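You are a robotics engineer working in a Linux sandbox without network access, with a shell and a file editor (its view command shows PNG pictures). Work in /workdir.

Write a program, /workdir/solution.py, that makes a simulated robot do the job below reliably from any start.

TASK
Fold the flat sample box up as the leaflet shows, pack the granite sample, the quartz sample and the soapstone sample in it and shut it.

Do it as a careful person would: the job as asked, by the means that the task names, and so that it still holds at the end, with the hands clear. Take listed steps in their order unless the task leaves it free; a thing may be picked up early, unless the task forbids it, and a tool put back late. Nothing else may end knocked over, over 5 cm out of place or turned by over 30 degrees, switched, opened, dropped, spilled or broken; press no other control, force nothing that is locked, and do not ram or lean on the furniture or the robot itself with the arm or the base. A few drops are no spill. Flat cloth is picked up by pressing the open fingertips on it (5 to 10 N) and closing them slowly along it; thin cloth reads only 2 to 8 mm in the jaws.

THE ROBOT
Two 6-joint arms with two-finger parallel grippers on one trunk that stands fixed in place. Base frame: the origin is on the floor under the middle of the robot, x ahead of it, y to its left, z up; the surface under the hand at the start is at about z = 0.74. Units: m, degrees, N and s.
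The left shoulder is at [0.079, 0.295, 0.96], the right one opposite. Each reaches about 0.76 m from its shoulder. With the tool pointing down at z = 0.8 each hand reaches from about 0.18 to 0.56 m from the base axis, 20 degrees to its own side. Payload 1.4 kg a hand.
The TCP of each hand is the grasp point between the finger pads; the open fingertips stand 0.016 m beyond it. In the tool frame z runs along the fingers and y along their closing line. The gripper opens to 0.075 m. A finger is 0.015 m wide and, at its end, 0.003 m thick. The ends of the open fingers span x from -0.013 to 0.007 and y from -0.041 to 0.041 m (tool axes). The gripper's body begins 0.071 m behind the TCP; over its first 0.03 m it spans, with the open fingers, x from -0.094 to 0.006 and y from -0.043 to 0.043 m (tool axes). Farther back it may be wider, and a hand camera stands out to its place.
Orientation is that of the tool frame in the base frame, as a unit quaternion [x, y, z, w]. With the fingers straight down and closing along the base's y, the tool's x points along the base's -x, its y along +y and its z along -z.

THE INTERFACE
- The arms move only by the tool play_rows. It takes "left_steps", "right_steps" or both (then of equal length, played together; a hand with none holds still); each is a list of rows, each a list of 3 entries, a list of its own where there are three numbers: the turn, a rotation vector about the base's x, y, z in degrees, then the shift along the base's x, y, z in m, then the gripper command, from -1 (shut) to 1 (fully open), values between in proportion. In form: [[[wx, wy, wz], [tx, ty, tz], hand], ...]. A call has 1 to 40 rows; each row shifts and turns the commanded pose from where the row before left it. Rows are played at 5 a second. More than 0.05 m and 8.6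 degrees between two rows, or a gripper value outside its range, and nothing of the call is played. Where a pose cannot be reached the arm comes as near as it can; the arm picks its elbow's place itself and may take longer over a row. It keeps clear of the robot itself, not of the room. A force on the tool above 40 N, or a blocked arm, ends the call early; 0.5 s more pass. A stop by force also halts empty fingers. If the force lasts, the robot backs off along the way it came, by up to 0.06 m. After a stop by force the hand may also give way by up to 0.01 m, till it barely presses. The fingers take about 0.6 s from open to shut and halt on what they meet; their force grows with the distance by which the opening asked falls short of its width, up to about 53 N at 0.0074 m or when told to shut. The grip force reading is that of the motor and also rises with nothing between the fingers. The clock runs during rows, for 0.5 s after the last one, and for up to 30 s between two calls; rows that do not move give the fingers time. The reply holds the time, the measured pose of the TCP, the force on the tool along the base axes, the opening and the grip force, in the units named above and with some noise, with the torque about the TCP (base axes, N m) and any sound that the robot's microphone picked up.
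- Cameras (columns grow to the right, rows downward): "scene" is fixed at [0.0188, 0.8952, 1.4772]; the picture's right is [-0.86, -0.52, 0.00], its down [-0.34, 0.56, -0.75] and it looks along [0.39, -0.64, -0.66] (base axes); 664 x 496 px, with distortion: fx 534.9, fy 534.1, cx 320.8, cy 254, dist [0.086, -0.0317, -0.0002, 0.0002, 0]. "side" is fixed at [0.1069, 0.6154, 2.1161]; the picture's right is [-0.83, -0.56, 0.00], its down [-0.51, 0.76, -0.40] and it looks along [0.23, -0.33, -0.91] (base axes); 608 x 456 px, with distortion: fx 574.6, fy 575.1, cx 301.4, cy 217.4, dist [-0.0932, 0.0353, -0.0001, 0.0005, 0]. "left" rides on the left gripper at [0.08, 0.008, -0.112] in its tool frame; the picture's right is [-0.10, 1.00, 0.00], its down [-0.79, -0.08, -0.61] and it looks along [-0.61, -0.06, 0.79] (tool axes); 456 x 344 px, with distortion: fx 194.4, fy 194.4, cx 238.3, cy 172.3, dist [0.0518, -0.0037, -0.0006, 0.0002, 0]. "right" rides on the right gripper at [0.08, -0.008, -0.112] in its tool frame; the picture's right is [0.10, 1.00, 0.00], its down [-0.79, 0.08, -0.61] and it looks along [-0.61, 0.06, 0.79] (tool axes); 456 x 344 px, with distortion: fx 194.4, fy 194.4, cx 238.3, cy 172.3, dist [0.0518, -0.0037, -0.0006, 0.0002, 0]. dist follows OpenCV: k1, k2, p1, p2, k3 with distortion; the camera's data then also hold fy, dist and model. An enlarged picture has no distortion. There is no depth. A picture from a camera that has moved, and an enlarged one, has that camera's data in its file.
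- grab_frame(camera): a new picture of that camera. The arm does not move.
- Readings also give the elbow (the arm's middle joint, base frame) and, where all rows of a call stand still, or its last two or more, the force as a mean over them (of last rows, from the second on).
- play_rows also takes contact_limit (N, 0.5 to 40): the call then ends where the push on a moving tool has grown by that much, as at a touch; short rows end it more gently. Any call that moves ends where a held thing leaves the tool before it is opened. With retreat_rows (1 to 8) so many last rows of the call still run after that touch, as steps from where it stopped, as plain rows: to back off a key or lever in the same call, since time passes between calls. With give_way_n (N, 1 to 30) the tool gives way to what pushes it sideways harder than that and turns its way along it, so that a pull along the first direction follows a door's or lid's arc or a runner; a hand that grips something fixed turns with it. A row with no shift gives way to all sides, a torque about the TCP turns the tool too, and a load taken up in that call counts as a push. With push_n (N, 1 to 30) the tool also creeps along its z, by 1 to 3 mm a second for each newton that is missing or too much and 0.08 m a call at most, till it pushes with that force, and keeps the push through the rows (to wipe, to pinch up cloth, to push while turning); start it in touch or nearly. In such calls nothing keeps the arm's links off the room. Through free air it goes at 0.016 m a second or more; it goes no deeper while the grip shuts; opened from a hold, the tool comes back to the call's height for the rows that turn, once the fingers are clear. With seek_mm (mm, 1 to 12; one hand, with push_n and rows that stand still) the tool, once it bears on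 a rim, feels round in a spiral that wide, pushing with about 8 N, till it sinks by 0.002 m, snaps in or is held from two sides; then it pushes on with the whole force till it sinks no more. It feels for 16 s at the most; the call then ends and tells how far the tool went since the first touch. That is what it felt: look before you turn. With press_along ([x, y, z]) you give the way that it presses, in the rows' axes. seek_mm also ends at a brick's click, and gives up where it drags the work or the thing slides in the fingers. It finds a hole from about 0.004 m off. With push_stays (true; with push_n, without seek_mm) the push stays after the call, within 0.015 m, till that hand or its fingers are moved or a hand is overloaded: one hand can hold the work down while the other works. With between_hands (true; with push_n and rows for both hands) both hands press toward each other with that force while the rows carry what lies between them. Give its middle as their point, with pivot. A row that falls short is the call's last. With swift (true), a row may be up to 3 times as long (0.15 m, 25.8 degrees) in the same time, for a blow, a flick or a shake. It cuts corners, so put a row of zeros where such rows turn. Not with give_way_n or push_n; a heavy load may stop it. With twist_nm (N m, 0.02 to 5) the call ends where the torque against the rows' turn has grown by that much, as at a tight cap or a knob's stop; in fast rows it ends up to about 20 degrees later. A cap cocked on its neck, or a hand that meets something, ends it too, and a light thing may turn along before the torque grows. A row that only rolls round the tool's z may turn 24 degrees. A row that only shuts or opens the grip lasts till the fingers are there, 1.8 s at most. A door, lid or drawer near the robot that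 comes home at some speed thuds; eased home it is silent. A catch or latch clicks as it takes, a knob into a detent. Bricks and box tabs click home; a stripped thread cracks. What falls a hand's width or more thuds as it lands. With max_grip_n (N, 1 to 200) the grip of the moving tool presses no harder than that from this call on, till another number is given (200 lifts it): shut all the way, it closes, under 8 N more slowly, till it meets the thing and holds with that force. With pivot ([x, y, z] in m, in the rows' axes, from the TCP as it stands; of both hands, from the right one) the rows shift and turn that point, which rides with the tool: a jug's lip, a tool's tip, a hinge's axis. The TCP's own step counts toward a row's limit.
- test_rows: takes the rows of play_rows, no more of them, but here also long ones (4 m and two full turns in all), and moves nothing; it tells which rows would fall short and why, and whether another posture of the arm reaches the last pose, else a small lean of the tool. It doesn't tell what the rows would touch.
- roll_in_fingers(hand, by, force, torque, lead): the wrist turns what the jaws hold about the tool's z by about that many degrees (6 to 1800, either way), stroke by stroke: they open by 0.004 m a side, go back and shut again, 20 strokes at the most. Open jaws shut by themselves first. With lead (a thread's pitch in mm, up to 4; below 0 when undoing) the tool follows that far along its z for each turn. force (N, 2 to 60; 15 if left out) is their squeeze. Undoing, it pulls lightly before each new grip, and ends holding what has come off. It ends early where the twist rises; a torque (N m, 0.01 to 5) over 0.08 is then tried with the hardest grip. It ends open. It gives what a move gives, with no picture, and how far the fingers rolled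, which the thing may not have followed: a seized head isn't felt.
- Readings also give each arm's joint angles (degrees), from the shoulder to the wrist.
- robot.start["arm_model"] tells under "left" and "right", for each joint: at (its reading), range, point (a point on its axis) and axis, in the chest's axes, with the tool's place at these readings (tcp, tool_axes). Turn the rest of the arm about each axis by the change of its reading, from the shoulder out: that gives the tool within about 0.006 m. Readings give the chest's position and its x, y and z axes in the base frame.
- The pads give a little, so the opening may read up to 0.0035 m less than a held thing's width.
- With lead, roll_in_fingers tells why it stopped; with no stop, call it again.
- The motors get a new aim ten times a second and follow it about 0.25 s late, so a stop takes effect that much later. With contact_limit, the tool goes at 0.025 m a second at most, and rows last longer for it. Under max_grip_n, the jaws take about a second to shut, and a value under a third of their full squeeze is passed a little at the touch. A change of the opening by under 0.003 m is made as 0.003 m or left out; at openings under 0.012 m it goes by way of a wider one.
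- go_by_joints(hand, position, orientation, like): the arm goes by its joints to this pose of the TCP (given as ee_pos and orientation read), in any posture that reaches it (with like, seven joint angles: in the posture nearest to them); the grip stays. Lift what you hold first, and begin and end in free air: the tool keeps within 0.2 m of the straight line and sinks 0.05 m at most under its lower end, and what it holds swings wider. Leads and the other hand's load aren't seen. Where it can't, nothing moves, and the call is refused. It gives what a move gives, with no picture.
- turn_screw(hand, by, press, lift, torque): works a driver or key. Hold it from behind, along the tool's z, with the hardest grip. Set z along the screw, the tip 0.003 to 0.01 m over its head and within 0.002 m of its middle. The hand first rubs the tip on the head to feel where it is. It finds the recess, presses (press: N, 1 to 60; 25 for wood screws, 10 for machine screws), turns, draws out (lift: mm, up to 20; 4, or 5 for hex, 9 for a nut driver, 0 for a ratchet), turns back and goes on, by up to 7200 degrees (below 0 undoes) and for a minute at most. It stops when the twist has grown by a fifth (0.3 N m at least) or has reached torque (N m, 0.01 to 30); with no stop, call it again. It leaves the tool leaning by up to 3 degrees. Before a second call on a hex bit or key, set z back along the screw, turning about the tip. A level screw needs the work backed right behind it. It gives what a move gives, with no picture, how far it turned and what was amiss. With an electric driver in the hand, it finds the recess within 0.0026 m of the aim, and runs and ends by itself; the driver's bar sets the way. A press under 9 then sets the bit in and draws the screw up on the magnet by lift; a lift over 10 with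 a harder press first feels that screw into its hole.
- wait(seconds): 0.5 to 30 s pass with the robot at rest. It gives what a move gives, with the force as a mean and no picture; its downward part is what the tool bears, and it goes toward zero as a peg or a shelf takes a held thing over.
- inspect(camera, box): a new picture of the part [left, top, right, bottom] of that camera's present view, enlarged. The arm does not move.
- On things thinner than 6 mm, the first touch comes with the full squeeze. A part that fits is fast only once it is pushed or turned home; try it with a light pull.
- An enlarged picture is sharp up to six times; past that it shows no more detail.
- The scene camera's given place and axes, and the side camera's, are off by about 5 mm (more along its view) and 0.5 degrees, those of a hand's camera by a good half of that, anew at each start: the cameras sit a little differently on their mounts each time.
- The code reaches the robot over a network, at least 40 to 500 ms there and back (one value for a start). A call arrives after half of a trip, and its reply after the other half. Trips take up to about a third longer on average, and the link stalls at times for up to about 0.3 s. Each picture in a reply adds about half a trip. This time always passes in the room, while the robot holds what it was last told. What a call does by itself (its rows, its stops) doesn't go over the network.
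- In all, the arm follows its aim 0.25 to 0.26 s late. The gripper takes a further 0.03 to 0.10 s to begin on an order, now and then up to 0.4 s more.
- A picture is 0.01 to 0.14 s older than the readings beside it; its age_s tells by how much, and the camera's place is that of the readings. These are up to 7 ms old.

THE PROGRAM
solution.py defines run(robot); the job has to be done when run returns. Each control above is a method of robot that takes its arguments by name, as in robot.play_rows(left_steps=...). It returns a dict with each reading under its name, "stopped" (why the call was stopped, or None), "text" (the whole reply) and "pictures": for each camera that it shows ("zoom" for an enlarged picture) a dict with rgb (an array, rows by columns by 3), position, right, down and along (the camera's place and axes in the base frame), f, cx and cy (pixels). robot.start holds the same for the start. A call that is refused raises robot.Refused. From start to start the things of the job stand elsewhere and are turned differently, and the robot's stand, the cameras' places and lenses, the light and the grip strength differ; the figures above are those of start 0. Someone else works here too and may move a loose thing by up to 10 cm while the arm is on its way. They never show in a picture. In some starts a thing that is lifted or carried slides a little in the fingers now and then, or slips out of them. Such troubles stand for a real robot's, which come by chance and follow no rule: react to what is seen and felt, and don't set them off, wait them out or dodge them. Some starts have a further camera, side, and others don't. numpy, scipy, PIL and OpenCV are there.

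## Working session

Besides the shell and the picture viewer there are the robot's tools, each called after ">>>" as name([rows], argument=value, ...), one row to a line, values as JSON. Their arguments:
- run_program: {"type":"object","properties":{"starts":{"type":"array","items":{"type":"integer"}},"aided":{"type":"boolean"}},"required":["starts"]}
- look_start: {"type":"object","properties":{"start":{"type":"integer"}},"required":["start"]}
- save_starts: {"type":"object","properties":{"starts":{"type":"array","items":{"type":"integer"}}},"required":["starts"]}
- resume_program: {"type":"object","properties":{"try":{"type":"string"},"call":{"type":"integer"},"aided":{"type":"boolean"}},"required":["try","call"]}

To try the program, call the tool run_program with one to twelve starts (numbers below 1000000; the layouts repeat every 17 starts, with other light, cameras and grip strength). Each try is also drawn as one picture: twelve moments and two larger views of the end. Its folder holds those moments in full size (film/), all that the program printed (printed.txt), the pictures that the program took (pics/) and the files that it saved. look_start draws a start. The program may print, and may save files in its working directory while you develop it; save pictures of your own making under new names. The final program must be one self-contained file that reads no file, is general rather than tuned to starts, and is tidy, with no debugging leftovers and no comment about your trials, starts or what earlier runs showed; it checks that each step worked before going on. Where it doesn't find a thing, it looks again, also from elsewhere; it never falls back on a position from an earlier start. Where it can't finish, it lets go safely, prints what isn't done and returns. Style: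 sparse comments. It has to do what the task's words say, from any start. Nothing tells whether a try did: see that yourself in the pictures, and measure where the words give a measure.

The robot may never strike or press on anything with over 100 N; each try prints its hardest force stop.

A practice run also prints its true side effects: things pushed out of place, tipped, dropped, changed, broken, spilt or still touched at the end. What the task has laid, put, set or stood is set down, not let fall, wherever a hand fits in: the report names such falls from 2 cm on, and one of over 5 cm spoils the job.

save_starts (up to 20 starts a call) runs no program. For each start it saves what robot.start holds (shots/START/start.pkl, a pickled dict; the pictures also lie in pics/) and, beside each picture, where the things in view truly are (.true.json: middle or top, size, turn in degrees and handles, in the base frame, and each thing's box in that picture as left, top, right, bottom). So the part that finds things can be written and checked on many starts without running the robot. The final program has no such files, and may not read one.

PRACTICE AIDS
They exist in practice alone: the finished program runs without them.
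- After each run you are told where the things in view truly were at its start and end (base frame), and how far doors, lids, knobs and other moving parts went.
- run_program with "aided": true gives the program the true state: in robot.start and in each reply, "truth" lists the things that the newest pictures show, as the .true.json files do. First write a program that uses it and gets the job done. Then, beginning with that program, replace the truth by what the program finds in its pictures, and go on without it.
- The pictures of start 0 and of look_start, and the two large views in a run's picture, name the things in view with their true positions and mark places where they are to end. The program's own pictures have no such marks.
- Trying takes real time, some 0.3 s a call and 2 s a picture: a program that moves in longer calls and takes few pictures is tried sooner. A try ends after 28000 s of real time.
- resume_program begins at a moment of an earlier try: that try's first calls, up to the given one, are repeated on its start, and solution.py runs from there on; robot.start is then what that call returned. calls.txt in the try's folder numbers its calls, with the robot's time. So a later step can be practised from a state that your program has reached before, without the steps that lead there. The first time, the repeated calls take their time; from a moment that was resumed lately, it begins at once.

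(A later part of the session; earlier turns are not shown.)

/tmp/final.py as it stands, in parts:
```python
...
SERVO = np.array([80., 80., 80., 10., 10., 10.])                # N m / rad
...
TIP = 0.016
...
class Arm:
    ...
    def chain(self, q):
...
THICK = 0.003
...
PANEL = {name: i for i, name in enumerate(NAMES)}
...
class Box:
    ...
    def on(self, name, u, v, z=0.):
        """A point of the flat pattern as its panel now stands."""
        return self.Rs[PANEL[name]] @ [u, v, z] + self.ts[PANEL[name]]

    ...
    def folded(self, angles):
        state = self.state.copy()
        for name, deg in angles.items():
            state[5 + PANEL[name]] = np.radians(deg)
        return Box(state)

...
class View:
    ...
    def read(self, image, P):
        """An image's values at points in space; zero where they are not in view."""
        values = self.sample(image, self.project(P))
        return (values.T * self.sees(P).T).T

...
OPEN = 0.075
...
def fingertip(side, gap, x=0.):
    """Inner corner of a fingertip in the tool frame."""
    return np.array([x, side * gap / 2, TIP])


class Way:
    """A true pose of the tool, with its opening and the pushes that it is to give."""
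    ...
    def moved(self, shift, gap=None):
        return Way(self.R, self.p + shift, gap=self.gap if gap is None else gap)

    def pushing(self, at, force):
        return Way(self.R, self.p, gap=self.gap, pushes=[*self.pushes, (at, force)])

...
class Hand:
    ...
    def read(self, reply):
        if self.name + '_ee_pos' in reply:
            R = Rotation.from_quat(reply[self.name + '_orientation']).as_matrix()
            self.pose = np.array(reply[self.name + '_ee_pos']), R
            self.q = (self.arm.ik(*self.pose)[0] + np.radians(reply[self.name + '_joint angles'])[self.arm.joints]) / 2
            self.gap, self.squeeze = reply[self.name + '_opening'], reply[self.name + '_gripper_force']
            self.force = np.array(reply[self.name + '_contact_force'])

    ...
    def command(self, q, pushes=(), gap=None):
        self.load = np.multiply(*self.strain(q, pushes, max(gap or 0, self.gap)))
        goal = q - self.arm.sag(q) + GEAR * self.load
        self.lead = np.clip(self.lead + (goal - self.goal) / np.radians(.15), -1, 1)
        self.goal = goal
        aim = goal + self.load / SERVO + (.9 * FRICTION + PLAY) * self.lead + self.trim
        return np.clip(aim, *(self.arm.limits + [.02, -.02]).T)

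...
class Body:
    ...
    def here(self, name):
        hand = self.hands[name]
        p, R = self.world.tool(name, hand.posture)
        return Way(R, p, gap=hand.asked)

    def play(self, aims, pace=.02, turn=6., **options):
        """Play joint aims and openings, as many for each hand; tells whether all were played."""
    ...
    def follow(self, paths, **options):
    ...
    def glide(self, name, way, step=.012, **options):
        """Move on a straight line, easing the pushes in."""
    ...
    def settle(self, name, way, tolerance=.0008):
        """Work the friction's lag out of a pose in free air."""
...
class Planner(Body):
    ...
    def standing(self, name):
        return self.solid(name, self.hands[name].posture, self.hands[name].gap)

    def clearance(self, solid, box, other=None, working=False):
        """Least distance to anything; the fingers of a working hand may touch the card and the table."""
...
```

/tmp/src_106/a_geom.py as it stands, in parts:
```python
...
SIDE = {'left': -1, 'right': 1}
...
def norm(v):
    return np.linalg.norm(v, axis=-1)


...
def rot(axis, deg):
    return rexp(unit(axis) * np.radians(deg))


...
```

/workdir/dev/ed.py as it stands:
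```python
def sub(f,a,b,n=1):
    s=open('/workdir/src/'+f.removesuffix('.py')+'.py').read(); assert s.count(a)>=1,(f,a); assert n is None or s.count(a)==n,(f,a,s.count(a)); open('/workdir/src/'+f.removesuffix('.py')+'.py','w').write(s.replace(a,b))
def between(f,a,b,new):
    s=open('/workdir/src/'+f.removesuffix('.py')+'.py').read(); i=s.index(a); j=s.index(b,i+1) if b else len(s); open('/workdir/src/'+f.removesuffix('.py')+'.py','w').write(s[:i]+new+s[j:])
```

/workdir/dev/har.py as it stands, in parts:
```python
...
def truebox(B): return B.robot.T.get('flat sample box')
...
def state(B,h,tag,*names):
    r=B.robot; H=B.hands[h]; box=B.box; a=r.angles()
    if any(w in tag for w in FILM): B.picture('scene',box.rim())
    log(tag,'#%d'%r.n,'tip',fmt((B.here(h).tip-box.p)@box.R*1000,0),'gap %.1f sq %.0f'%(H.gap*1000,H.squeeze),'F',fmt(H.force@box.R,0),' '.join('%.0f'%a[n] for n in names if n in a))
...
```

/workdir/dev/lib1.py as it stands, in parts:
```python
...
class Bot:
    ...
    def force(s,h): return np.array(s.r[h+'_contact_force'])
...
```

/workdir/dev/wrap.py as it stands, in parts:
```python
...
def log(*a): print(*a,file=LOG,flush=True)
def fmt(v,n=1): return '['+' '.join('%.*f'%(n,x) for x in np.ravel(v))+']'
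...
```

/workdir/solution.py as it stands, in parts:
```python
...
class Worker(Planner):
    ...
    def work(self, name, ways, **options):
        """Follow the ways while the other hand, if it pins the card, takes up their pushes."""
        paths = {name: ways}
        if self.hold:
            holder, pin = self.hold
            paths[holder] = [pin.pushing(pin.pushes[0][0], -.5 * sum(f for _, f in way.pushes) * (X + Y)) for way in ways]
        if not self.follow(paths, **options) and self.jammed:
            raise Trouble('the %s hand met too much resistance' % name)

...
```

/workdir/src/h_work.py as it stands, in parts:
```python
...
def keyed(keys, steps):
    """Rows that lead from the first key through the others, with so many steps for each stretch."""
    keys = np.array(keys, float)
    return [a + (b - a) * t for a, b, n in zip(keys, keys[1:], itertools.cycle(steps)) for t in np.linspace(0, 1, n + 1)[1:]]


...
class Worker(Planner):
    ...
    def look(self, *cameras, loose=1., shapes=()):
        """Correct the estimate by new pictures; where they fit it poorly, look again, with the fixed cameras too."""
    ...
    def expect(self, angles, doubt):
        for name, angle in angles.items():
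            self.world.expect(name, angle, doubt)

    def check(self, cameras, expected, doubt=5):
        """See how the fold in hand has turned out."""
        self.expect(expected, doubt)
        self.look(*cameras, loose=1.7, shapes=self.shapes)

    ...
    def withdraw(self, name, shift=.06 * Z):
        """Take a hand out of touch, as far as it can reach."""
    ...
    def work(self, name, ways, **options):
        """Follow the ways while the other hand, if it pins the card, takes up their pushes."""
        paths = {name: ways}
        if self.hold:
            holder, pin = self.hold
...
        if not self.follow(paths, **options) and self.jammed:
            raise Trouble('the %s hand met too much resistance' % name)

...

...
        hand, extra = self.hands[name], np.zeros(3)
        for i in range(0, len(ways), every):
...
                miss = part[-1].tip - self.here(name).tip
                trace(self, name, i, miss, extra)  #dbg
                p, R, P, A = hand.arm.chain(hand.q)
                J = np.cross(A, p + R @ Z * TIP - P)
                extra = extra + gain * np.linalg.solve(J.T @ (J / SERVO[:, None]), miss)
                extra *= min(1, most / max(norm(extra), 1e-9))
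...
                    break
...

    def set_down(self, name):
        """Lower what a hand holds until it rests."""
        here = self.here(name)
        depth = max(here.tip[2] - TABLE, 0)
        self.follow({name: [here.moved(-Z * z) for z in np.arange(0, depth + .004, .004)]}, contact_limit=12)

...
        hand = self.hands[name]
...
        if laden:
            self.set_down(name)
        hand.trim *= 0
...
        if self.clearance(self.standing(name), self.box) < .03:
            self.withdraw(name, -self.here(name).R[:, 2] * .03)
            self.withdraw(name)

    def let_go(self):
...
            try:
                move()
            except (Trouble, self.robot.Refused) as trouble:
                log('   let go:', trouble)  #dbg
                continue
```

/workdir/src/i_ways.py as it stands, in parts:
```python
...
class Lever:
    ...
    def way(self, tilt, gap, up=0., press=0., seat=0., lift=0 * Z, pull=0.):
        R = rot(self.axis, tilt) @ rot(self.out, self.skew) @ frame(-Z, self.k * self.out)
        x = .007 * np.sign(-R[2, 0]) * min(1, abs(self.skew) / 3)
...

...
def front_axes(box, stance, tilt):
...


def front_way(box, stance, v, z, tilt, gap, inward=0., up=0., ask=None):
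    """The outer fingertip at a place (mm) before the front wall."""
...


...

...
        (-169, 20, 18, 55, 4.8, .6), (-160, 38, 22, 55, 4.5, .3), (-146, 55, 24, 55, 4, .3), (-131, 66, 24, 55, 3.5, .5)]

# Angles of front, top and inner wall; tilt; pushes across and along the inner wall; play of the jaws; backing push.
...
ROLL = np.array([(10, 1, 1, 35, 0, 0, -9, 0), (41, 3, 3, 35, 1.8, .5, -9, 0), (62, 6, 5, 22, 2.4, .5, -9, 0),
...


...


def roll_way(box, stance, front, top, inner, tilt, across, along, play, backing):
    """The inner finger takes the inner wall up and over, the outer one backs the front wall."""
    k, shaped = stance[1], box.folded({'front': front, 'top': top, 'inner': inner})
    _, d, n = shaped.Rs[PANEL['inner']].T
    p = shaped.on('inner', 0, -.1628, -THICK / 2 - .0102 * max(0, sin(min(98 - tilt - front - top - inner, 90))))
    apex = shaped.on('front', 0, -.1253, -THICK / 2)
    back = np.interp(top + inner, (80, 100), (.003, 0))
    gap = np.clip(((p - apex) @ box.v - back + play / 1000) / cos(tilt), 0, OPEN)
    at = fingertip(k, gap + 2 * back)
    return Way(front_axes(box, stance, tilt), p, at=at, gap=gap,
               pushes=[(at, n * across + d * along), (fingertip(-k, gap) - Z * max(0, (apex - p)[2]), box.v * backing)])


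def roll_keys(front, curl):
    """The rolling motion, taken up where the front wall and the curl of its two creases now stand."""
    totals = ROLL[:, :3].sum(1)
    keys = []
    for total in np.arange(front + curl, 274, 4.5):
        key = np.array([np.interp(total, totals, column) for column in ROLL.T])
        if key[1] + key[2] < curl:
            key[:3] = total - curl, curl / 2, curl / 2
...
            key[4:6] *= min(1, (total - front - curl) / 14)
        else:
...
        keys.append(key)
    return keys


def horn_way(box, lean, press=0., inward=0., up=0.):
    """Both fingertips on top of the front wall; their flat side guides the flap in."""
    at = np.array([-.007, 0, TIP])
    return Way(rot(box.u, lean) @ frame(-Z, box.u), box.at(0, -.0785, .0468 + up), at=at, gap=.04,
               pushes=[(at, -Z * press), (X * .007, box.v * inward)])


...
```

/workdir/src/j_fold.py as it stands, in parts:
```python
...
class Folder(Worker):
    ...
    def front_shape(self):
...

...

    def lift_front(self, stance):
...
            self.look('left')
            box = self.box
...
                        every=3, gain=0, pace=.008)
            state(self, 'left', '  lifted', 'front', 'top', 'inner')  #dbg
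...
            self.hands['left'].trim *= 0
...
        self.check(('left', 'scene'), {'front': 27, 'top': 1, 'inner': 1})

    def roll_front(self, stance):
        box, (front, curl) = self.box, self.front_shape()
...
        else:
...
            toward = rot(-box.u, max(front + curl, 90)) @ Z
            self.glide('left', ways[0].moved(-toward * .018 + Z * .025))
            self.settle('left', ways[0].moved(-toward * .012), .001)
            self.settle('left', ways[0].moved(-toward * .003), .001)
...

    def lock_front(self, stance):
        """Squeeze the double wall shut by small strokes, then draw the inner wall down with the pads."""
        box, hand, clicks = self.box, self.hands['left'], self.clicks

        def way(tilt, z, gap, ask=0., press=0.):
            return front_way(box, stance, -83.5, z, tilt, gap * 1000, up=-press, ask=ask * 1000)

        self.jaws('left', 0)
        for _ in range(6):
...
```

```bash
cd /workdir && python3 - <<'E'
exec(open('/workdir/dev/ed.py').read())
between('i_ways','LIFT = [','def roll_way','''# Flat card is pried up by the friction of a firm push on its edge; once it has a set, the pad gets under it.
PRY = [(-179, .6, 8, 55, 0, -6), (-173, .6, 8, 55, 7.5, -6), (-173, 1, 8, 55, 7.5, 0), (-172, 8, 8, 55, 7.5, .6),
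       (-169, 20, 8, 55, 7.5, .3), (-166, 30, 8, 55, 7.8, -.5), (-162, 40, 8, 55, 7.8, -1.8), (-157, 48, 8, 55, 7.5, -2.6)]
LIFT = [(-179, .6, 12, 55, 0, -3), (-173, .6, 12, 55, 5, -2), (-173, 1, 12, 55, 5, 0), (-172, 8, 14, 55, 5, .6),
        (-169, 20, 18, 55, 4.8, .6), (-160, 38, 22, 55, 4.5, .3), (-146, 55, 24, 55, 4, .3), (-131, 66, 24, 55, 3.5, .5)]

# Angles of front, top and inner wall; tilt; pushes across and along the inner wall; play of the jaws; backing push.
# The front wall is kept short of upright while the inner wall passes the ears: overbent, it would swing them in its way.
ROLL = np.array([(10, 1, 1, 35, 0, 0, -9, 0), (41, 3, 3, 35, 1.8, .5, -9, 0), (62, 6, 5, 22, 2.4, .5, -9, 0),
                 (87, 7, 6, 7, 2.8, .5, -9, 0), (90, 16, 12, 6, 6, .8, -9, 0), (90, 34, 12, 8, 6.2, 1, 4, 0),
                 (88, 56, 12, 12, 6, 2.2, 10, 0), (87, 78, 13, 14, 7, 2.2, 9, 0), (87, 86, 26, 10, 9, .8, 3, 1),
                 (88, 88, 48, 5, 8, 0, 0, 4), (90, 90, 68, 3, 8, 0, -1, 9), (90, 90, 90, 3, 9, 0, -2, 10)])


def shove_way(box, stance, front, gap, push):
    """The outer fingertip high on the outside of the front wall, the inner one well above the inner wall."""
    shaped, at = box.folded({'front': front}), fingertip(-stance[1], gap)
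    return Way(front_axes(box, stance, 32), shaped.on('front', 0, -.117, -THICK / 2), at=at, gap=gap,
               pushes=[(at, shaped.Rs[PANEL['front']][:, 2] * push)])


''')
between('i_ways','def roll_keys','def horn_way','''def roll_keys(front, curl):
    """The rolling motion, taken up where the front wall and the curl of its two creases now stand."""
    totals = ROLL[:, :3].sum(1)
    keys = []
    for total in np.arange(front + curl, 274, 4.5):
        key = np.array([np.interp(total, totals, column) for column in ROLL.T])
        if key[1] + key[2] < curl:
            key[:3] = total - curl, curl / 2, curl / 2
        if front < 80:
            key[4:6] *= min(1, (total - front - curl) / 14)
        else:
            key[6] = min(key[6], 0)
        keys.append(key)
    return keys


''')
between('h_work','    def stroke(','    def set_down','''    def stroke(self, name, ways, every=2, most=3., gain=.5, pace=.01, lag=1.):
        """Work along the ways, pushing harder where the fingertips fall behind and waiting where they lag far."""
        hand, extra = self.hands[name], np.zeros(3)
        for i in range(0, len(ways), every):
            part = ways[i:i + every]
            for _ in range(4):
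                self.work(name, [way.pushing(Z * TIP, extra) for way in part], pace=pace)
                miss = part[-1].tip - self.here(name).tip
                trace(self, name, i, miss, extra)  #dbg
                p, R, P, A = hand.arm.chain(hand.q)
                J = np.cross(A, p + R @ Z * TIP - P)
                extra = extra + gain * np.linalg.solve(J.T @ (J / SERVO[:, None]), miss)
                extra *= min(1, most / max(norm(extra), 1e-9))
                if norm(miss) < lag:
                    break
                part = part[-1:]

''')
sub('h_work',"-.5 * sum(f for _, f in way.pushes)","-.7 * sum(f for _, f in way.pushes)")
between('h_work','    def let_go(',None,'''    def free(self, name):
        hand = self.hands[name]
        laden = hand.asked < .03 and .035 < hand.gap < .048 and hand.squeeze > 25
        if laden:
            self.set_down(name)
        hand.trim *= 0
        self.play({name: [(hand.command(hand.posture), hand.gap + .012 if laden else OPEN)] * 3}, max_grip_n=200)
        if self.clearance(self.standing(name), self.box) < .03:
            self.withdraw(name, -self.here(name).R[:, 2] * .03)
            self.withdraw(name)

    def let_go(self):
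        """Open, back off and park both hands from wherever they are; the one that pins the card goes last."""
        hold, self.hold = self.hold, None
        order = sorted(SIDE, key=lambda name: (bool(hold) and name == hold[0], -self.here(name).p[2]))
        moves = [lambda: self.follow({hold[0]: [hold[1]]})] if hold else []
        for move in moves + [partial(act, name) for act in (self.free, self.park) for name in order]:
            try:
                move()
            except (Trouble, self.robot.Refused) as trouble:
                log('   let go:', trouble)  #dbg
                continue
''')
between('j_fold','    def lift_front(','    def lock_front','''    def lift_front(self, stance):
        for keys in PRY, LIFT:
            tilt = keys[0][2]
            self.glide('left', front_way(self.box, stance, -188, 25, tilt, 55))
            self.look('left')
            box = self.box
            self.settle('left', front_way(box, stance, -181, 4, tilt, 55), .001)
            self.stroke('left', [front_way(box, stance, *key) for key in keys[:1] * 3 + keyed(keys, (3, 3, 2, 2, 2, 3, 3))],
                        every=3, gain=0, pace=.008)
            state(self, 'left', '  lifted', 'front', 'top', 'inner')  #dbg
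            v, z, tilt = keys[-1][:3]
            self.work('left', [front_way(box, stance, *key, tilt, 55) for key in ((v - 19, z - 4), (v - 34, z + 4), (-200, z + 9))])
            self.hands['left'].trim *= 0
            self.expect({'front': 4, 'top': 0, 'inner': 0}, 3)
        self.check(('left', 'scene'), {'front': 27, 'top': 1, 'inner': 1})

    def roll_front(self, stance):
        box, (front, curl) = self.box, self.front_shape()
        if curl > 65:
            angles = np.linspace(front, 85, 8)
            self.glide('left', shove_way(box, stance, front - 20, OPEN, 0).moved(Z * .05))
            self.settle('left', shove_way(box, stance, front - 12, OPEN, 0), .0015)
            self.stroke('left', [shove_way(box, stance, a, OPEN, (a - front) / 8) for a in angles]
                        + [shove_way(box, stance, 85, gap, 4.5) for gap in (.06, .045)], pace=.008)
            ways, rising = [roll_way(box, stance, *key) for key in roll_keys(85, max(curl, 95))], 0
        else:
            keys = roll_keys(front, max(curl, 2))
            ways, rising = [roll_way(box, stance, *key) for key in keys], sum(key[:3].sum() < 100 for key in keys)
            toward = rot(-box.u, max(front + curl, 90)) @ Z
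            self.glide('left', ways[0].moved(-toward * .018 + Z * .025))
            self.settle('left', ways[0].moved(-toward * .012), .001)
            self.settle('left', ways[0].moved(-toward * .003), .001)
            self.stroke('left', ways[1:rising], pace=.008)
        self.stroke('left', ways[rising:], most=5, gain=.6, pace=.008, lag=.0065)

''')
E
head -20 src/a_geom.py
cat > /tmp/roll_tr.py <<'E'
def trace(B,h,i,miss,extra):
    if sys._getframe(2).f_code.co_name in TRACE or sys._getframe(1).f_code.co_name in TRACE:
        H=B.hands[h]; box=B.box; R=box.R; a=B.robot.angles(); w=B.here(h); way=sys._getframe(1).f_locals['part'][-1]
        def tips(w,g): return sorted((((w.p+w.R@fingertip(s,g)-box.p)@R*1000)[1:] for s in(1,-1)),key=lambda c:c[0])
        log('  ~%2d'%i,'is',*[fmt(c,0) for c in tips(w,H.gap)],'m',fmt((miss@R*1000)[1:],0),'sq %.0f'%H.squeeze,'x',fmt((extra@R)[1:]),'F',fmt((H.force@R)[1:],0),fmt([a[n] for n in('front','top','inner')],0),'ears',fmt([a[n] for n in('left front ear','right front ear','left','right')],0),'box %.0f'%((np.array(truebox(B)['centre'])-box.p)@R*1000)[1])
E
```

```text
"""Fold the flat sample box, pack the three stone samples and shut it."""
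import copy
import itertools
import re

import cv2
import numpy as np
from scipy import ndimage
from scipy.sparse import csgraph, csr_matrix
from scipy.spatial.distance import cdist
from scipy.spatial.transform import Rotation

X, Y, Z = np.eye(3)
TABLE = 0.74
SIDE = {'left': -1, 'right': 1}
OTHER = {'left': 'right', 'right': 'left'}


class Trouble(Exception):
    pass
```

```bash
cd /workdir; wc -l src/*.py; head -20 src/a_geom.py; cat mk.sh; cat /tmp/roll_tr.py
```

```text
    78 src/a_geom.py
   135 src/b_arm.py
   137 src/c_card.py
   108 src/d_vision.py
   236 src/e_world.py
   110 src/e_z_room.py
   206 src/f_motion.py
    82 src/g_plan.py
   219 src/h_work.py
   201 src/i_ways.py
   402 src/j_fold.py
   396 src/k_job.py
  2310 total
"""Fold the flat sample box, pack the three stone samples and shut it."""
import copy
import itertools
import re

import cv2
import numpy as np
from scipy import ndimage
from scipy.sparse import csgraph, csr_matrix
from scipy.spatial.distance import cdist
from scipy.spatial.transform import Rotation

X, Y, Z = np.eye(3)
TABLE = 0.74
SIDE = {'left': -1, 'right': 1}
OTHER = {'left': 'right', 'right': 'left'}


class Trouble(Exception):
    pass
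#!/bin/bash
cd /workdir; (for f in src/*.py; do cat $f; echo; echo; done; cat dev/wrap.py dev/har.py -) > solution.py; python3 -m py_compile solution.py
def trace(B,h,i,miss,extra):
    if sys._getframe(2).f_code.co_name in TRACE or sys._getframe(1).f_code.co_name in TRACE:
        H=B.hands[h]; box=B.box; R=box.R; a=B.robot.angles(); w=B.here(h); way=sys._getframe(1).f_locals['part'][-1]
        def tips(w,g): return sorted((((w.p+w.R@fingertip(s,g)-box.p)@R*1000)[1:] for s in(1,-1)),key=lambda c:c[0])
        log('  ~%2d'%i,'is',*[fmt(c,0) for c in tips(w,H.gap)],'m',fmt((miss@R*1000)[1:],0),'sq %.0f'%H.squeeze,'x',fmt((extra@R)[1:]),'F',fmt((H.force@R)[1:],0),fmt([a[n] for n in('front','top','inner')],0),'ears',fmt([a[n] for n in('left front ear','right front ear','left','right')],0),'box %.0f'%((np.array(truebox(B)['centre'])-box.p)@R*1000)[1])
```

```bash
cd /workdir; cat src/h_work.py
```

```text
# ---------------------------------------------------------------- skills

NEAR, FAR = (0, 95, 75), (10, 85, 65)
PARKING = {'left': -62, 'right': -10}


def keyed(keys, steps):
    """Rows that lead from the first key through the others, with so many steps for each stretch."""
    keys = np.array(keys, float)
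    return [a + (b - a) * t for a, b, n in zip(keys, keys[1:], itertools.cycle(steps)) for t in np.linspace(0, 1, n + 1)[1:]]


def bends(name):
    return [{name: a} for a in range(-48 if name in EARS else 0, 113, 4)]


def foremost(R, along):
    """The point of the shut fingertips that leads in a direction."""
    w = np.clip(R.T @ along / .1, -1, 1)
    return np.array([.007 * w[0], .003 * w[1], TIP])


class Worker(Planner):
    """Looking, choosing a stance, pinning the card with one hand and working on it with the other."""

    def __init__(self, robot):
        super().__init__(robot)
        self.hold = None        # the hand that pins the card, and its pose
        self.shapes = ()        # the shapes that the fold in hand may have been left in

    @property
    def box(self):
        return self.world.box

    def pictures(self, cameras, around):
        return [self.picture(c, None if c in SIDE else around) for c in cameras if c in SIDE or c in self.fixed]

    def look(self, *cameras, loose=1., shapes=()):
        """Correct the estimate by new pictures; where they fit it poorly, look again, with the fixed cameras too."""
        around = np.vstack([self.box.folded(shape).rim() for shape in [{}, *shapes[::7]]])
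        views = self.pictures(cameras, around)
        self.world.disturb(.003 * loose, 1.2 * loose)
        if not self.world.accept(views, self.world.trial(views, shapes), .42):
            self.call('wait', seconds=1.5)
            views = self.pictures([*cameras, *[name for name in self.fixed if name not in cameras]], around)
            if not self.world.update(views, shapes):
                raise Trouble('the box is not where it was')
        return views

    def review(self, views, names):
        """Judge anew how each of these panels stands."""
        for name in names:
            shapes = [{name: self.box.angle[name]}] + bends(name)
            scores = rate_shapes(views, self.box, shapes)
            review_log(self, name, shapes, scores)  #dbg
            if scores.max() > scores[0] + 9:
                self.expect(shapes[scores.argmax()], 5)
        if not self.world.update(views):
            raise Trouble('the box is not where it was')

    def expect(self, angles, doubt):
        for name, angle in angles.items():
            self.world.expect(name, angle, doubt)

    def check(self, cameras, expected, doubt=5):
        """See how the fold in hand has turned out."""
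        self.expect(expected, doubt)
        self.look(*cameras, loose=1.7, shapes=self.shapes)

    def lookout(self, name, turn, pitch=NEAR):
        p, R = self.world.tool(name, np.radians([turn, *pitch, 90, 0]))
        return Way(R, p)

    def parked(self, name):
        return self.solid(name, np.radians([PARKING[name], *NEAR, 90, 0]), OPEN)

    def park(self, name):
        way = self.lookout(name, PARKING[name])
        if norm(self.here(name).p - way.p) > .03:
            self.travel(name, way, 0)

    def withdraw(self, name, shift=.06 * Z):
        """Take a hand out of touch, as far as it can reach."""
        self.hands[name].trim *= 0
        here = self.here(name)
        for share in (1, .75, .5, .25):
            if self.world.joints(name, here.p + shift * share, here.R)[1] > 1:
                return self.glide(name, here.moved(shift * share), step=.02)
        hand = self.hands[name]
        return self.play({name: [(hand.command(raised(hand.posture, 6)), None)]})

    def choose(self, options, boxes, other=None):
        """The best of the options (cost, hand, ways, stance): its worth, hand, stance and ways."""
        best = -9, None, None, None
        for cost, name, ways, stance in sorted(options, key=lambda option: option[0]):
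            if 1 - cost > best[0]:
                worth = self.rate(name, ways, boxes, other or self.parked(OTHER[name]), best[0] + cost) - cost
                if worth > best[0]:
                    best = worth, name, stance, ways
        return best

    def swept(self, name, ways):
        solids = [self.solid(name, self.world.joints(name, way.p, way.R)[0], way.gap) for way in ways]
        P, r = (np.concatenate(column) for column in zip(*solids))
        kept = np.unique(np.c_[np.round(P / .02), r], axis=0, return_index=True)[1]
        return P[kept], r[kept]

    def plan_hold(self, name, box, spots, leans, gap, force, other):
        """The best way of pinning the flat card at one of the spots: its worth and the pose."""
        rim = box.rim()
        upright, options = rim[rim[:, 2] > TABLE + .012], []
        for (u, v), lean, heading, k in itertools.product(spots, leans, range(0, 360, 20), (1, -1)):
            d = np.array([cos(heading), sin(heading), 0])
            if d @ unit(box.at(u, v) - self.hands[name].arm.points[0]) < .3:
                continue
            z, across = d * sin(lean) - Z * cos(lean), np.cross(Z, d)
            for y in [across] if gap else [across, np.cross(z, across)]:
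                R = frame(z, k * y)
                at = foremost(R, -Z)
                way = Way(R, box.at(u, v, THICK), at=at, gap=gap, pushes=[(at, -Z * force)])
                room = finger_distance((upright - way.p) @ R, gap).min() / .015
                options.append((lean / 300 + max(0, 1 - room), name, [way], way))
        worth, _, way, _ = self.choose(options, [box], other)
        return worth, way

    def land(self, name, way_on):
        """Set the fingertips down on their spot of the box before they push, and again if they are seen off it."""
        offset = np.zeros(3)
        for tolerance in (.0025, .003, .0035, .005):
            way = way_on(self.box)
            self.settle(name, way.moved(offset + Z * .005), .001)
            self.follow({name: [way.moved(offset + Z * z) for z in (.003, .001, -.001, -.002)]
                         + [way.eased(share) for share in (.15, .4, .7, 1, 1)]}, pace=.01)
            log('   landed', fmt((way.tip - self.here(name).tip) @ self.box.R * 1000))  #dbg
            self.look(name, loose=.3)
            miss = way_on(self.box).tip - self.here(name).tip
            log('     seen', fmt(miss @ self.box.R * 1000))  #dbg
            if abs(miss @ self.box.v) < tolerance:
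                return
            offset += .5 * np.clip(miss, -.006, .006) * (X + Y)
            self.follow({name: [way.eased(.3), way.moved(Z * .008)]})
            self.hands[name].trim *= 0
        raise Trouble('the %s hand finds no footing' % name)

    def pin(self, name, way):
        self.travel(name, way.moved(Z * .05))
        self.look(name)
        self.glide(name, way.moved(Z * .008))
        self.follow({name: [way.moved(0 * Z), way, way]}, pace=.01)
        self.hold = name, way

    def unpin(self):
        if self.hold:
            (name, way), self.hold = self.hold, None
            self.follow({name: [way.moved(0 * Z)]})
            self.withdraw(name)
            self.park(name)

    def work(self, name, ways, **options):
        """Follow the ways while the other hand, if it pins the card, takes up their pushes."""
        paths = {name: ways}
        if self.hold:
            holder, pin = self.hold
            paths[holder] = [pin.pushing(pin.pushes[0][0], -.7 * sum(f for _, f in way.pushes) * (X + Y)) for way in ways]
        if not self.follow(paths, **options) and self.jammed:
            raise Trouble('the %s hand met too much resistance' % name)

    def press(self, name, ways, **options):
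        """Push in place; more lightly if the force stops that."""
        try:
            self.work(name, ways, **options)
        except Trouble:
            self.work(name, [ways[-1].eased(share) for share in (.2, .4, .55, .7)], **options)

    def stroke(self, name, ways, every=2, most=3., gain=.5, pace=.01, lag=1.):
        """Work along the ways, pushing harder where the fingertips fall behind and waiting where they lag far."""
        hand, extra = self.hands[name], np.zeros(3)
        for i in range(0, len(ways), every):
            part = ways[i:i + every]
            for _ in range(4):
                self.work(name, [way.pushing(Z * TIP, extra) for way in part], pace=pace)
                miss = part[-1].tip - self.here(name).tip
                trace(self, name, i, miss, extra)  #dbg
                p, R, P, A = hand.arm.chain(hand.q)
                J = np.cross(A, p + R @ Z * TIP - P)
                extra = extra + gain * np.linalg.solve(J.T @ (J / SERVO[:, None]), miss)
                extra *= min(1, most / max(norm(extra), 1e-9))
                if norm(miss) < lag:
                    break
                part = part[-1:]

    def set_down(self, name):
        """Lower what a hand holds until it rests."""
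        here = self.here(name)
        depth = max(here.tip[2] - TABLE, 0)
        self.follow({name: [here.moved(-Z * z) for z in np.arange(0, depth + .004, .004)]}, contact_limit=12)

    def free(self, name):
        hand = self.hands[name]
        laden = hand.asked < .03 and .035 < hand.gap < .048 and hand.squeeze > 25
        if laden:
            self.set_down(name)
        hand.trim *= 0
        self.play({name: [(hand.command(hand.posture), hand.gap + .012 if laden else OPEN)] * 3}, max_grip_n=200)
        if self.clearance(self.standing(name), self.box) < .03:
            self.withdraw(name, -self.here(name).R[:, 2] * .03)
            self.withdraw(name)

    def let_go(self):
        """Open, back off and park both hands from wherever they are; the one that pins the card goes last."""
        hold, self.hold = self.hold, None
        order = sorted(SIDE, key=lambda name: (bool(hold) and name == hold[0], -self.here(name).p[2]))
        moves = [lambda: self.follow({hold[0]: [hold[1]]})] if hold else []
        for move in moves + [partial(act, name) for act in (self.free, self.park) for name in order]:
            try:
                move()
            except (Trouble, self.robot.Refused) as trouble:
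                log('   let go:', trouble)  #dbg
                continue
```

```bash
cd /workdir; cat src/i_ways.py
```

```text
# ---------------------------------------------------------------- finger paths, in the box's frame

PROP, PROPPED = .04, .0955
SPRING = (13, 170), (0, 97)     # bend given, angle kept


class Lever:
    """One finger pins the parent panel while the other takes the free edge round the crease."""
    TILT = 35

    def __init__(self, box, name, stance, rest):
        along, self.skew, self.k = stance
        self.pivot, self.axis, self.out = box.hinge(name)
        self.depth, self.rest = .0428 if name in SIDE else .034, rest
        self.inset = min(self.depth + .003, OPEN - .006 - self.depth * cos(max(rest - 6, 0)))
        self.pin = self.pivot + self.axis * along - self.out * self.inset + Z * THICK / 2
        self.tilt = max(self.chord(rest)[0] - 21, -2.3)

    def reach(self):
        """The farthest bend. The hand turns with the edge, which slides on the pad only once it stands steep to it."""
        angle = next((a for a in range(60, 120) if self.shape(a)[0] >= self.TILT), 120)
        return 170 if angle - self.TILT >= 61 else angle

    def reached(self, way, gap):
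        """The bend that an opening tells of, allowing for the pinning finger having crept."""
        self.inset = max((self.pivot - way.p - way.R @ fingertip(-self.k, gap)) @ self.out, .02)
        return min(range(60, 176), key=lambda angle: abs(self.shape(angle)[1] - gap))

    def chord(self, angle):
        """Slope and length of the line from the pinning finger to the free edge."""
        x = self.inset + self.depth * cos(angle) + THICK / 2 * sin(angle)
        z = self.depth * sin(angle) - THICK / 2 * (1 + cos(angle))
        return np.degrees(np.arctan2(z, x)), np.hypot(x, z)

    def shape(self, angle):
        """Tilt and opening of the jaws that hold the panel at an angle."""
        slope, length = self.chord(angle)
        tilt = min(self.TILT, self.tilt + slope - self.chord(self.rest)[0])
        if angle > 90 + tilt:
            return tilt, (self.inset * sin(angle) + THICK / 2 * (1 + cos(angle))) / sin(angle - tilt)
        return tilt, length * cos(slope - tilt)

    def way(self, tilt, gap, up=0., press=0., seat=0., lift=0 * Z, pull=0.):
        R = rot(self.axis, tilt) @ rot(self.out, self.skew) @ frame(-Z, self.k * self.out)
        x = .007 * np.sign(-R[2, 0]) * min(1, abs(self.skew) / 3)
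        inner, outer = fingertip(-self.k, gap, x), fingertip(self.k, gap, x)
        return Way(R, self.pin + Z * (up + .003 * max(sin(tilt), 0)), at=inner, gap=gap,
                   pushes=[(inner, -Z * press - lift), (outer, lift - Z * seat - self.out * pull)])

    def bent(self, angle, squeezing=False):
        share = min(1, (angle - self.rest) / (5 + .6 * self.rest))
        way = self.way(*self.shape(angle), press=22, lift=rot(self.axis, angle) @ Z * 6 * share,
                       pull=np.interp(angle, (60, 130), (7, 3)) * share)
        way.gap = 0 if squeezing else way.gap - np.interp(angle, (70, 110), (.006, 0))
        return way


def pinch_way(box, name, u, v, heading, k, gap):
    """The jaws on both faces of a panel, pointing along it."""
    R = box.Rs[PANEL[name]]
    return Way(frame(R @ [cos(heading), sin(heading), 0], k * R[:, 2]), box.on(name, u, v), gap=gap)


def wall_way(box, stance, gap):
    wall, v, skew, k = stance
    return pinch_way(box, wall, SIDE[wall] * .134, v, 90 + SIDE[wall] * 90 + skew, k, gap)


def ear_ways(box, name, lean, angles, tilt=8):
    """One finger takes an ear round and squeezes it against its wall, which the other backs."""
    wall = name.split()[0]
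    inward, out = -SIDE[wall] * box.u, box.v * (-1 if 'front' in name else 1)
    k = -np.sign(frame(-Z, inward)[:, 0] @ out)
    root = box.folded({wall: 86}).on(wall, SIDE[wall] * .122, .0786 * (out @ box.v))
    ways = []
    for a in angles:
        # Pushed high up or near its crease, the ear would tip its wall in and dig into the card below.
        R = rot(box.u, lean) @ rot(box.v, SIDE[wall] * np.interp(a, (-25, 8, 45, 105), (0, tilt, tilt, 0))) @ frame(-Z, k * inward)
        radius = np.interp(a, (50, 100), (.043, .036))
        across = radius * sin(a) + .002 * (a > 90)
        gap = max(0, across + np.interp(a, (120, 155), (.01, .002)))
        push = (inward * cos(a) - out * sin(a)) * np.interp(a, (0, 60, 120, 150), (0, 1.3, 1.3, 0))
        ways.append(Way(R, root + inward * across + out * radius * cos(a), at=[0, k * gap / 2, .004], gap=gap,
                        pushes=[(fingertip(k, gap), push)]))
    return ways


def front_axes(box, stance, tilt):
    skew, k = stance
    return rot(box.u, tilt) @ rot(box.v, skew) @ frame(-Z, k * box.v)


def front_way(box, stance, v, z, tilt, gap, inward=0., up=0., ask=None):
    """The outer fingertip at a place (mm) before the front wall."""
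    at = fingertip(-stance[1], gap / 1000)
    return Way(front_axes(box, stance, tilt), box.at(0, v / 1000, z / 1000), at=at,
               gap=(gap if ask is None else ask) / 1000, pushes=[(at, box.v * inward + Z * up)])


def prop_way(box, stance, u=PROPPED, press=17):
    """One finger pins the floor; the other, outside a side wall, has its pad at u and holds that wall upright."""
    wall, v, lean, k = stance
    R = rot(box.v, -2 * SIDE[wall]) @ rot(box.u, -lean) @ frame(-Z, k * SIDE[wall] * box.u)
    gap = u - PROP
    at = fingertip(-k, gap, foremost(R, -Z)[0])
    return Way(R, box.at(SIDE[wall] * PROP, v, THICK), at=at, gap=gap, pushes=[(at, -Z * press)])


# Flat card is pried up by the friction of a firm push on its edge; once it has a set, the pad gets under it.
PRY = [(-179, .6, 8, 55, 0, -6), (-173, .6, 8, 55, 7.5, -6), (-173, 1, 8, 55, 7.5, 0), (-172, 8, 8, 55, 7.5, .6),
       (-169, 20, 8, 55, 7.5, .3), (-166, 30, 8, 55, 7.8, -.5), (-162, 40, 8, 55, 7.8, -1.8), (-157, 48, 8, 55, 7.5, -2.6)]
LIFT = [(-179, .6, 12, 55, 0, -3), (-173, .6, 12, 55, 5, -2), (-173, 1, 12, 55, 5, 0), (-172, 8, 14, 55, 5, .6),
        (-169, 20, 18, 55, 4.8, .6), (-160, 38, 22, 55, 4.5, .3), (-146, 55, 24, 55, 4, .3), (-131, 66, 24, 55, 3.5, .5)]

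# Angles of front, top and inner wall; tilt; pushes across and along the inner wall; play of the jaws; backing push.
# The front wall is kept short of upright while the inner wall passes the ears: overbent, it would swing them in its way.
ROLL = np.array([(10, 1, 1, 35, 0, 0, -9, 0), (41, 3, 3, 35, 1.8, .5, -9, 0), (62, 6, 5, 22, 2.4, .5, -9, 0),
                 (87, 7, 6, 7, 2.8, .5, -9, 0), (90, 16, 12, 6, 6, .8, -9, 0), (90, 34, 12, 8, 6.2, 1, 4, 0),
                 (88, 56, 12, 12, 6, 2.2, 10, 0), (87, 78, 13, 14, 7, 2.2, 9, 0), (87, 86, 26, 10, 9, .8, 3, 1),
                 (88, 88, 48, 5, 8, 0, 0, 4), (90, 90, 68, 3, 8, 0, -1, 9), (90, 90, 90, 3, 9, 0, -2, 10)])


def shove_way(box, stance, front, gap, push):
    """The outer fingertip high on the outside of the front wall, the inner one well above the inner wall."""
    shaped, at = box.folded({'front': front}), fingertip(-stance[1], gap)
    return Way(front_axes(box, stance, 32), shaped.on('front', 0, -.117, -THICK / 2), at=at, gap=gap,
               pushes=[(at, shaped.Rs[PANEL['front']][:, 2] * push)])


def roll_way(box, stance, front, top, inner, tilt, across, along, play, backing):
    """The inner finger takes the inner wall up and over, the outer one backs the front wall."""
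    k, shaped = stance[1], box.folded({'front': front, 'top': top, 'inner': inner})
    _, d, n = shaped.Rs[PANEL['inner']].T
    p = shaped.on('inner', 0, -.1628, -THICK / 2 - .0102 * max(0, sin(min(98 - tilt - front - top - inner, 90))))
    apex = shaped.on('front', 0, -.1253, -THICK / 2)
    back = np.interp(top + inner, (80, 100), (.003, 0))
    gap = np.clip(((p - apex) @ box.v - back + play / 1000) / cos(tilt), 0, OPEN)
    at = fingertip(k, gap + 2 * back)
    return Way(front_axes(box, stance, tilt), p, at=at, gap=gap,
               pushes=[(at, n * across + d * along), (fingertip(-k, gap) - Z * max(0, (apex - p)[2]), box.v * backing)])


def roll_keys(front, curl):
    """The rolling motion, taken up where the front wall and the curl of its two creases now stand."""
    totals = ROLL[:, :3].sum(1)
    keys = []
    for total in np.arange(front + curl, 274, 4.5):
        key = np.array([np.interp(total, totals, column) for column in ROLL.T])
        if key[1] + key[2] < curl:
            key[:3] = total - curl, curl / 2, curl / 2
        if front < 80:
            key[4:6] *= min(1, (total - front - curl) / 14)
        else:
            key[6] = min(key[6], 0)
        keys.append(key)
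    return keys


def horn_way(box, lean, press=0., inward=0., up=0.):
    """Both fingertips on top of the front wall; their flat side guides the flap in."""
    at = np.array([-.007, 0, TIP])
    return Way(rot(box.u, lean) @ frame(-Z, box.u), box.at(0, -.0785, .0468 + up), at=at, gap=.04,
               pushes=[(at, -Z * press), (X * .007, box.v * inward)])


def stone_way(stone, stance, gap, up=0., press=0.):
    k, tilt = stance
    y = k * np.array([cos(stone.yaw), sin(stone.yaw), 0])
    R = rot(y, tilt) @ frame(-Z, y)
    return Way(R, stone.p + Z * (.004 + up), at=foremost(R, -Z) * (X + Z), gap=gap, pushes=[(0 * Z, -Z * press)])


def draw_way(stone, stance, behind, up, press=0., pull=0.):
    """The open fingertips slanting over a stone, at a place measured from the middle of its top."""
    heading, lean = stance
    d = np.array([cos(heading), sin(heading), 0])
    R = frame(-d * sin(lean) - Z * cos(lean), np.cross(d, Z))
    at = foremost(R, -Z)
    return Way(R, stone.p + Z * (STONE[2] + up) - d * behind, at=at, gap=.06, pushes=[(at, d * pull - Z * press)])


def swing_way(box, stance, angle, gap, pull=0.):
    """The flap pinched, with the lid swung up about the foot of the back wall."""
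    u, skew, k = stance
    flap = box.angle['flap'] + np.interp(angle, (0, 40, 100), (8, 4, -14))
    way = pinch_way(box.folded({'back': angle * .93, 'lid': angle * .07, 'flap': flap}), 'flap', u, .306, skew - 90, k, gap)
    r = unit(way.p - box.at(u, .0815))
    return way.pushing(0 * Z, (np.cross(box.u, r) * 1.3 + r) * pull * min(1, angle / 12))


SWEEP = [(185, 85, 0, 0), (150, 85, -.3, .2), (115, 84, -1.6, 0), (84, 82, -3, 0), (53, 80, -4, -1.5), (20, 79, -3, -2),
         (-10, 79, -2, -1.5)]


def sweep_way(box, stance, v, z, back, up, tilt=60):
    """The shut fingers at a place (mm) on the back of the lid."""
    u, heading, k = stance
    d = rot(Z, heading) @ -box.v
    R = frame(d * sin(tilt) - Z * cos(tilt), np.cross(Z, d)) @ rot(Z, 90 * k)
    at = foremost(R, np.cross(box.u, box.R @ [0, v - 81.5, z - 30]) * .003) * (Y + Z)
    return Way(R, box.at(u, v / 1000, z / 1000), at=at, gap=0, pushes=[(at, box.R @ [0, back, up])])
```

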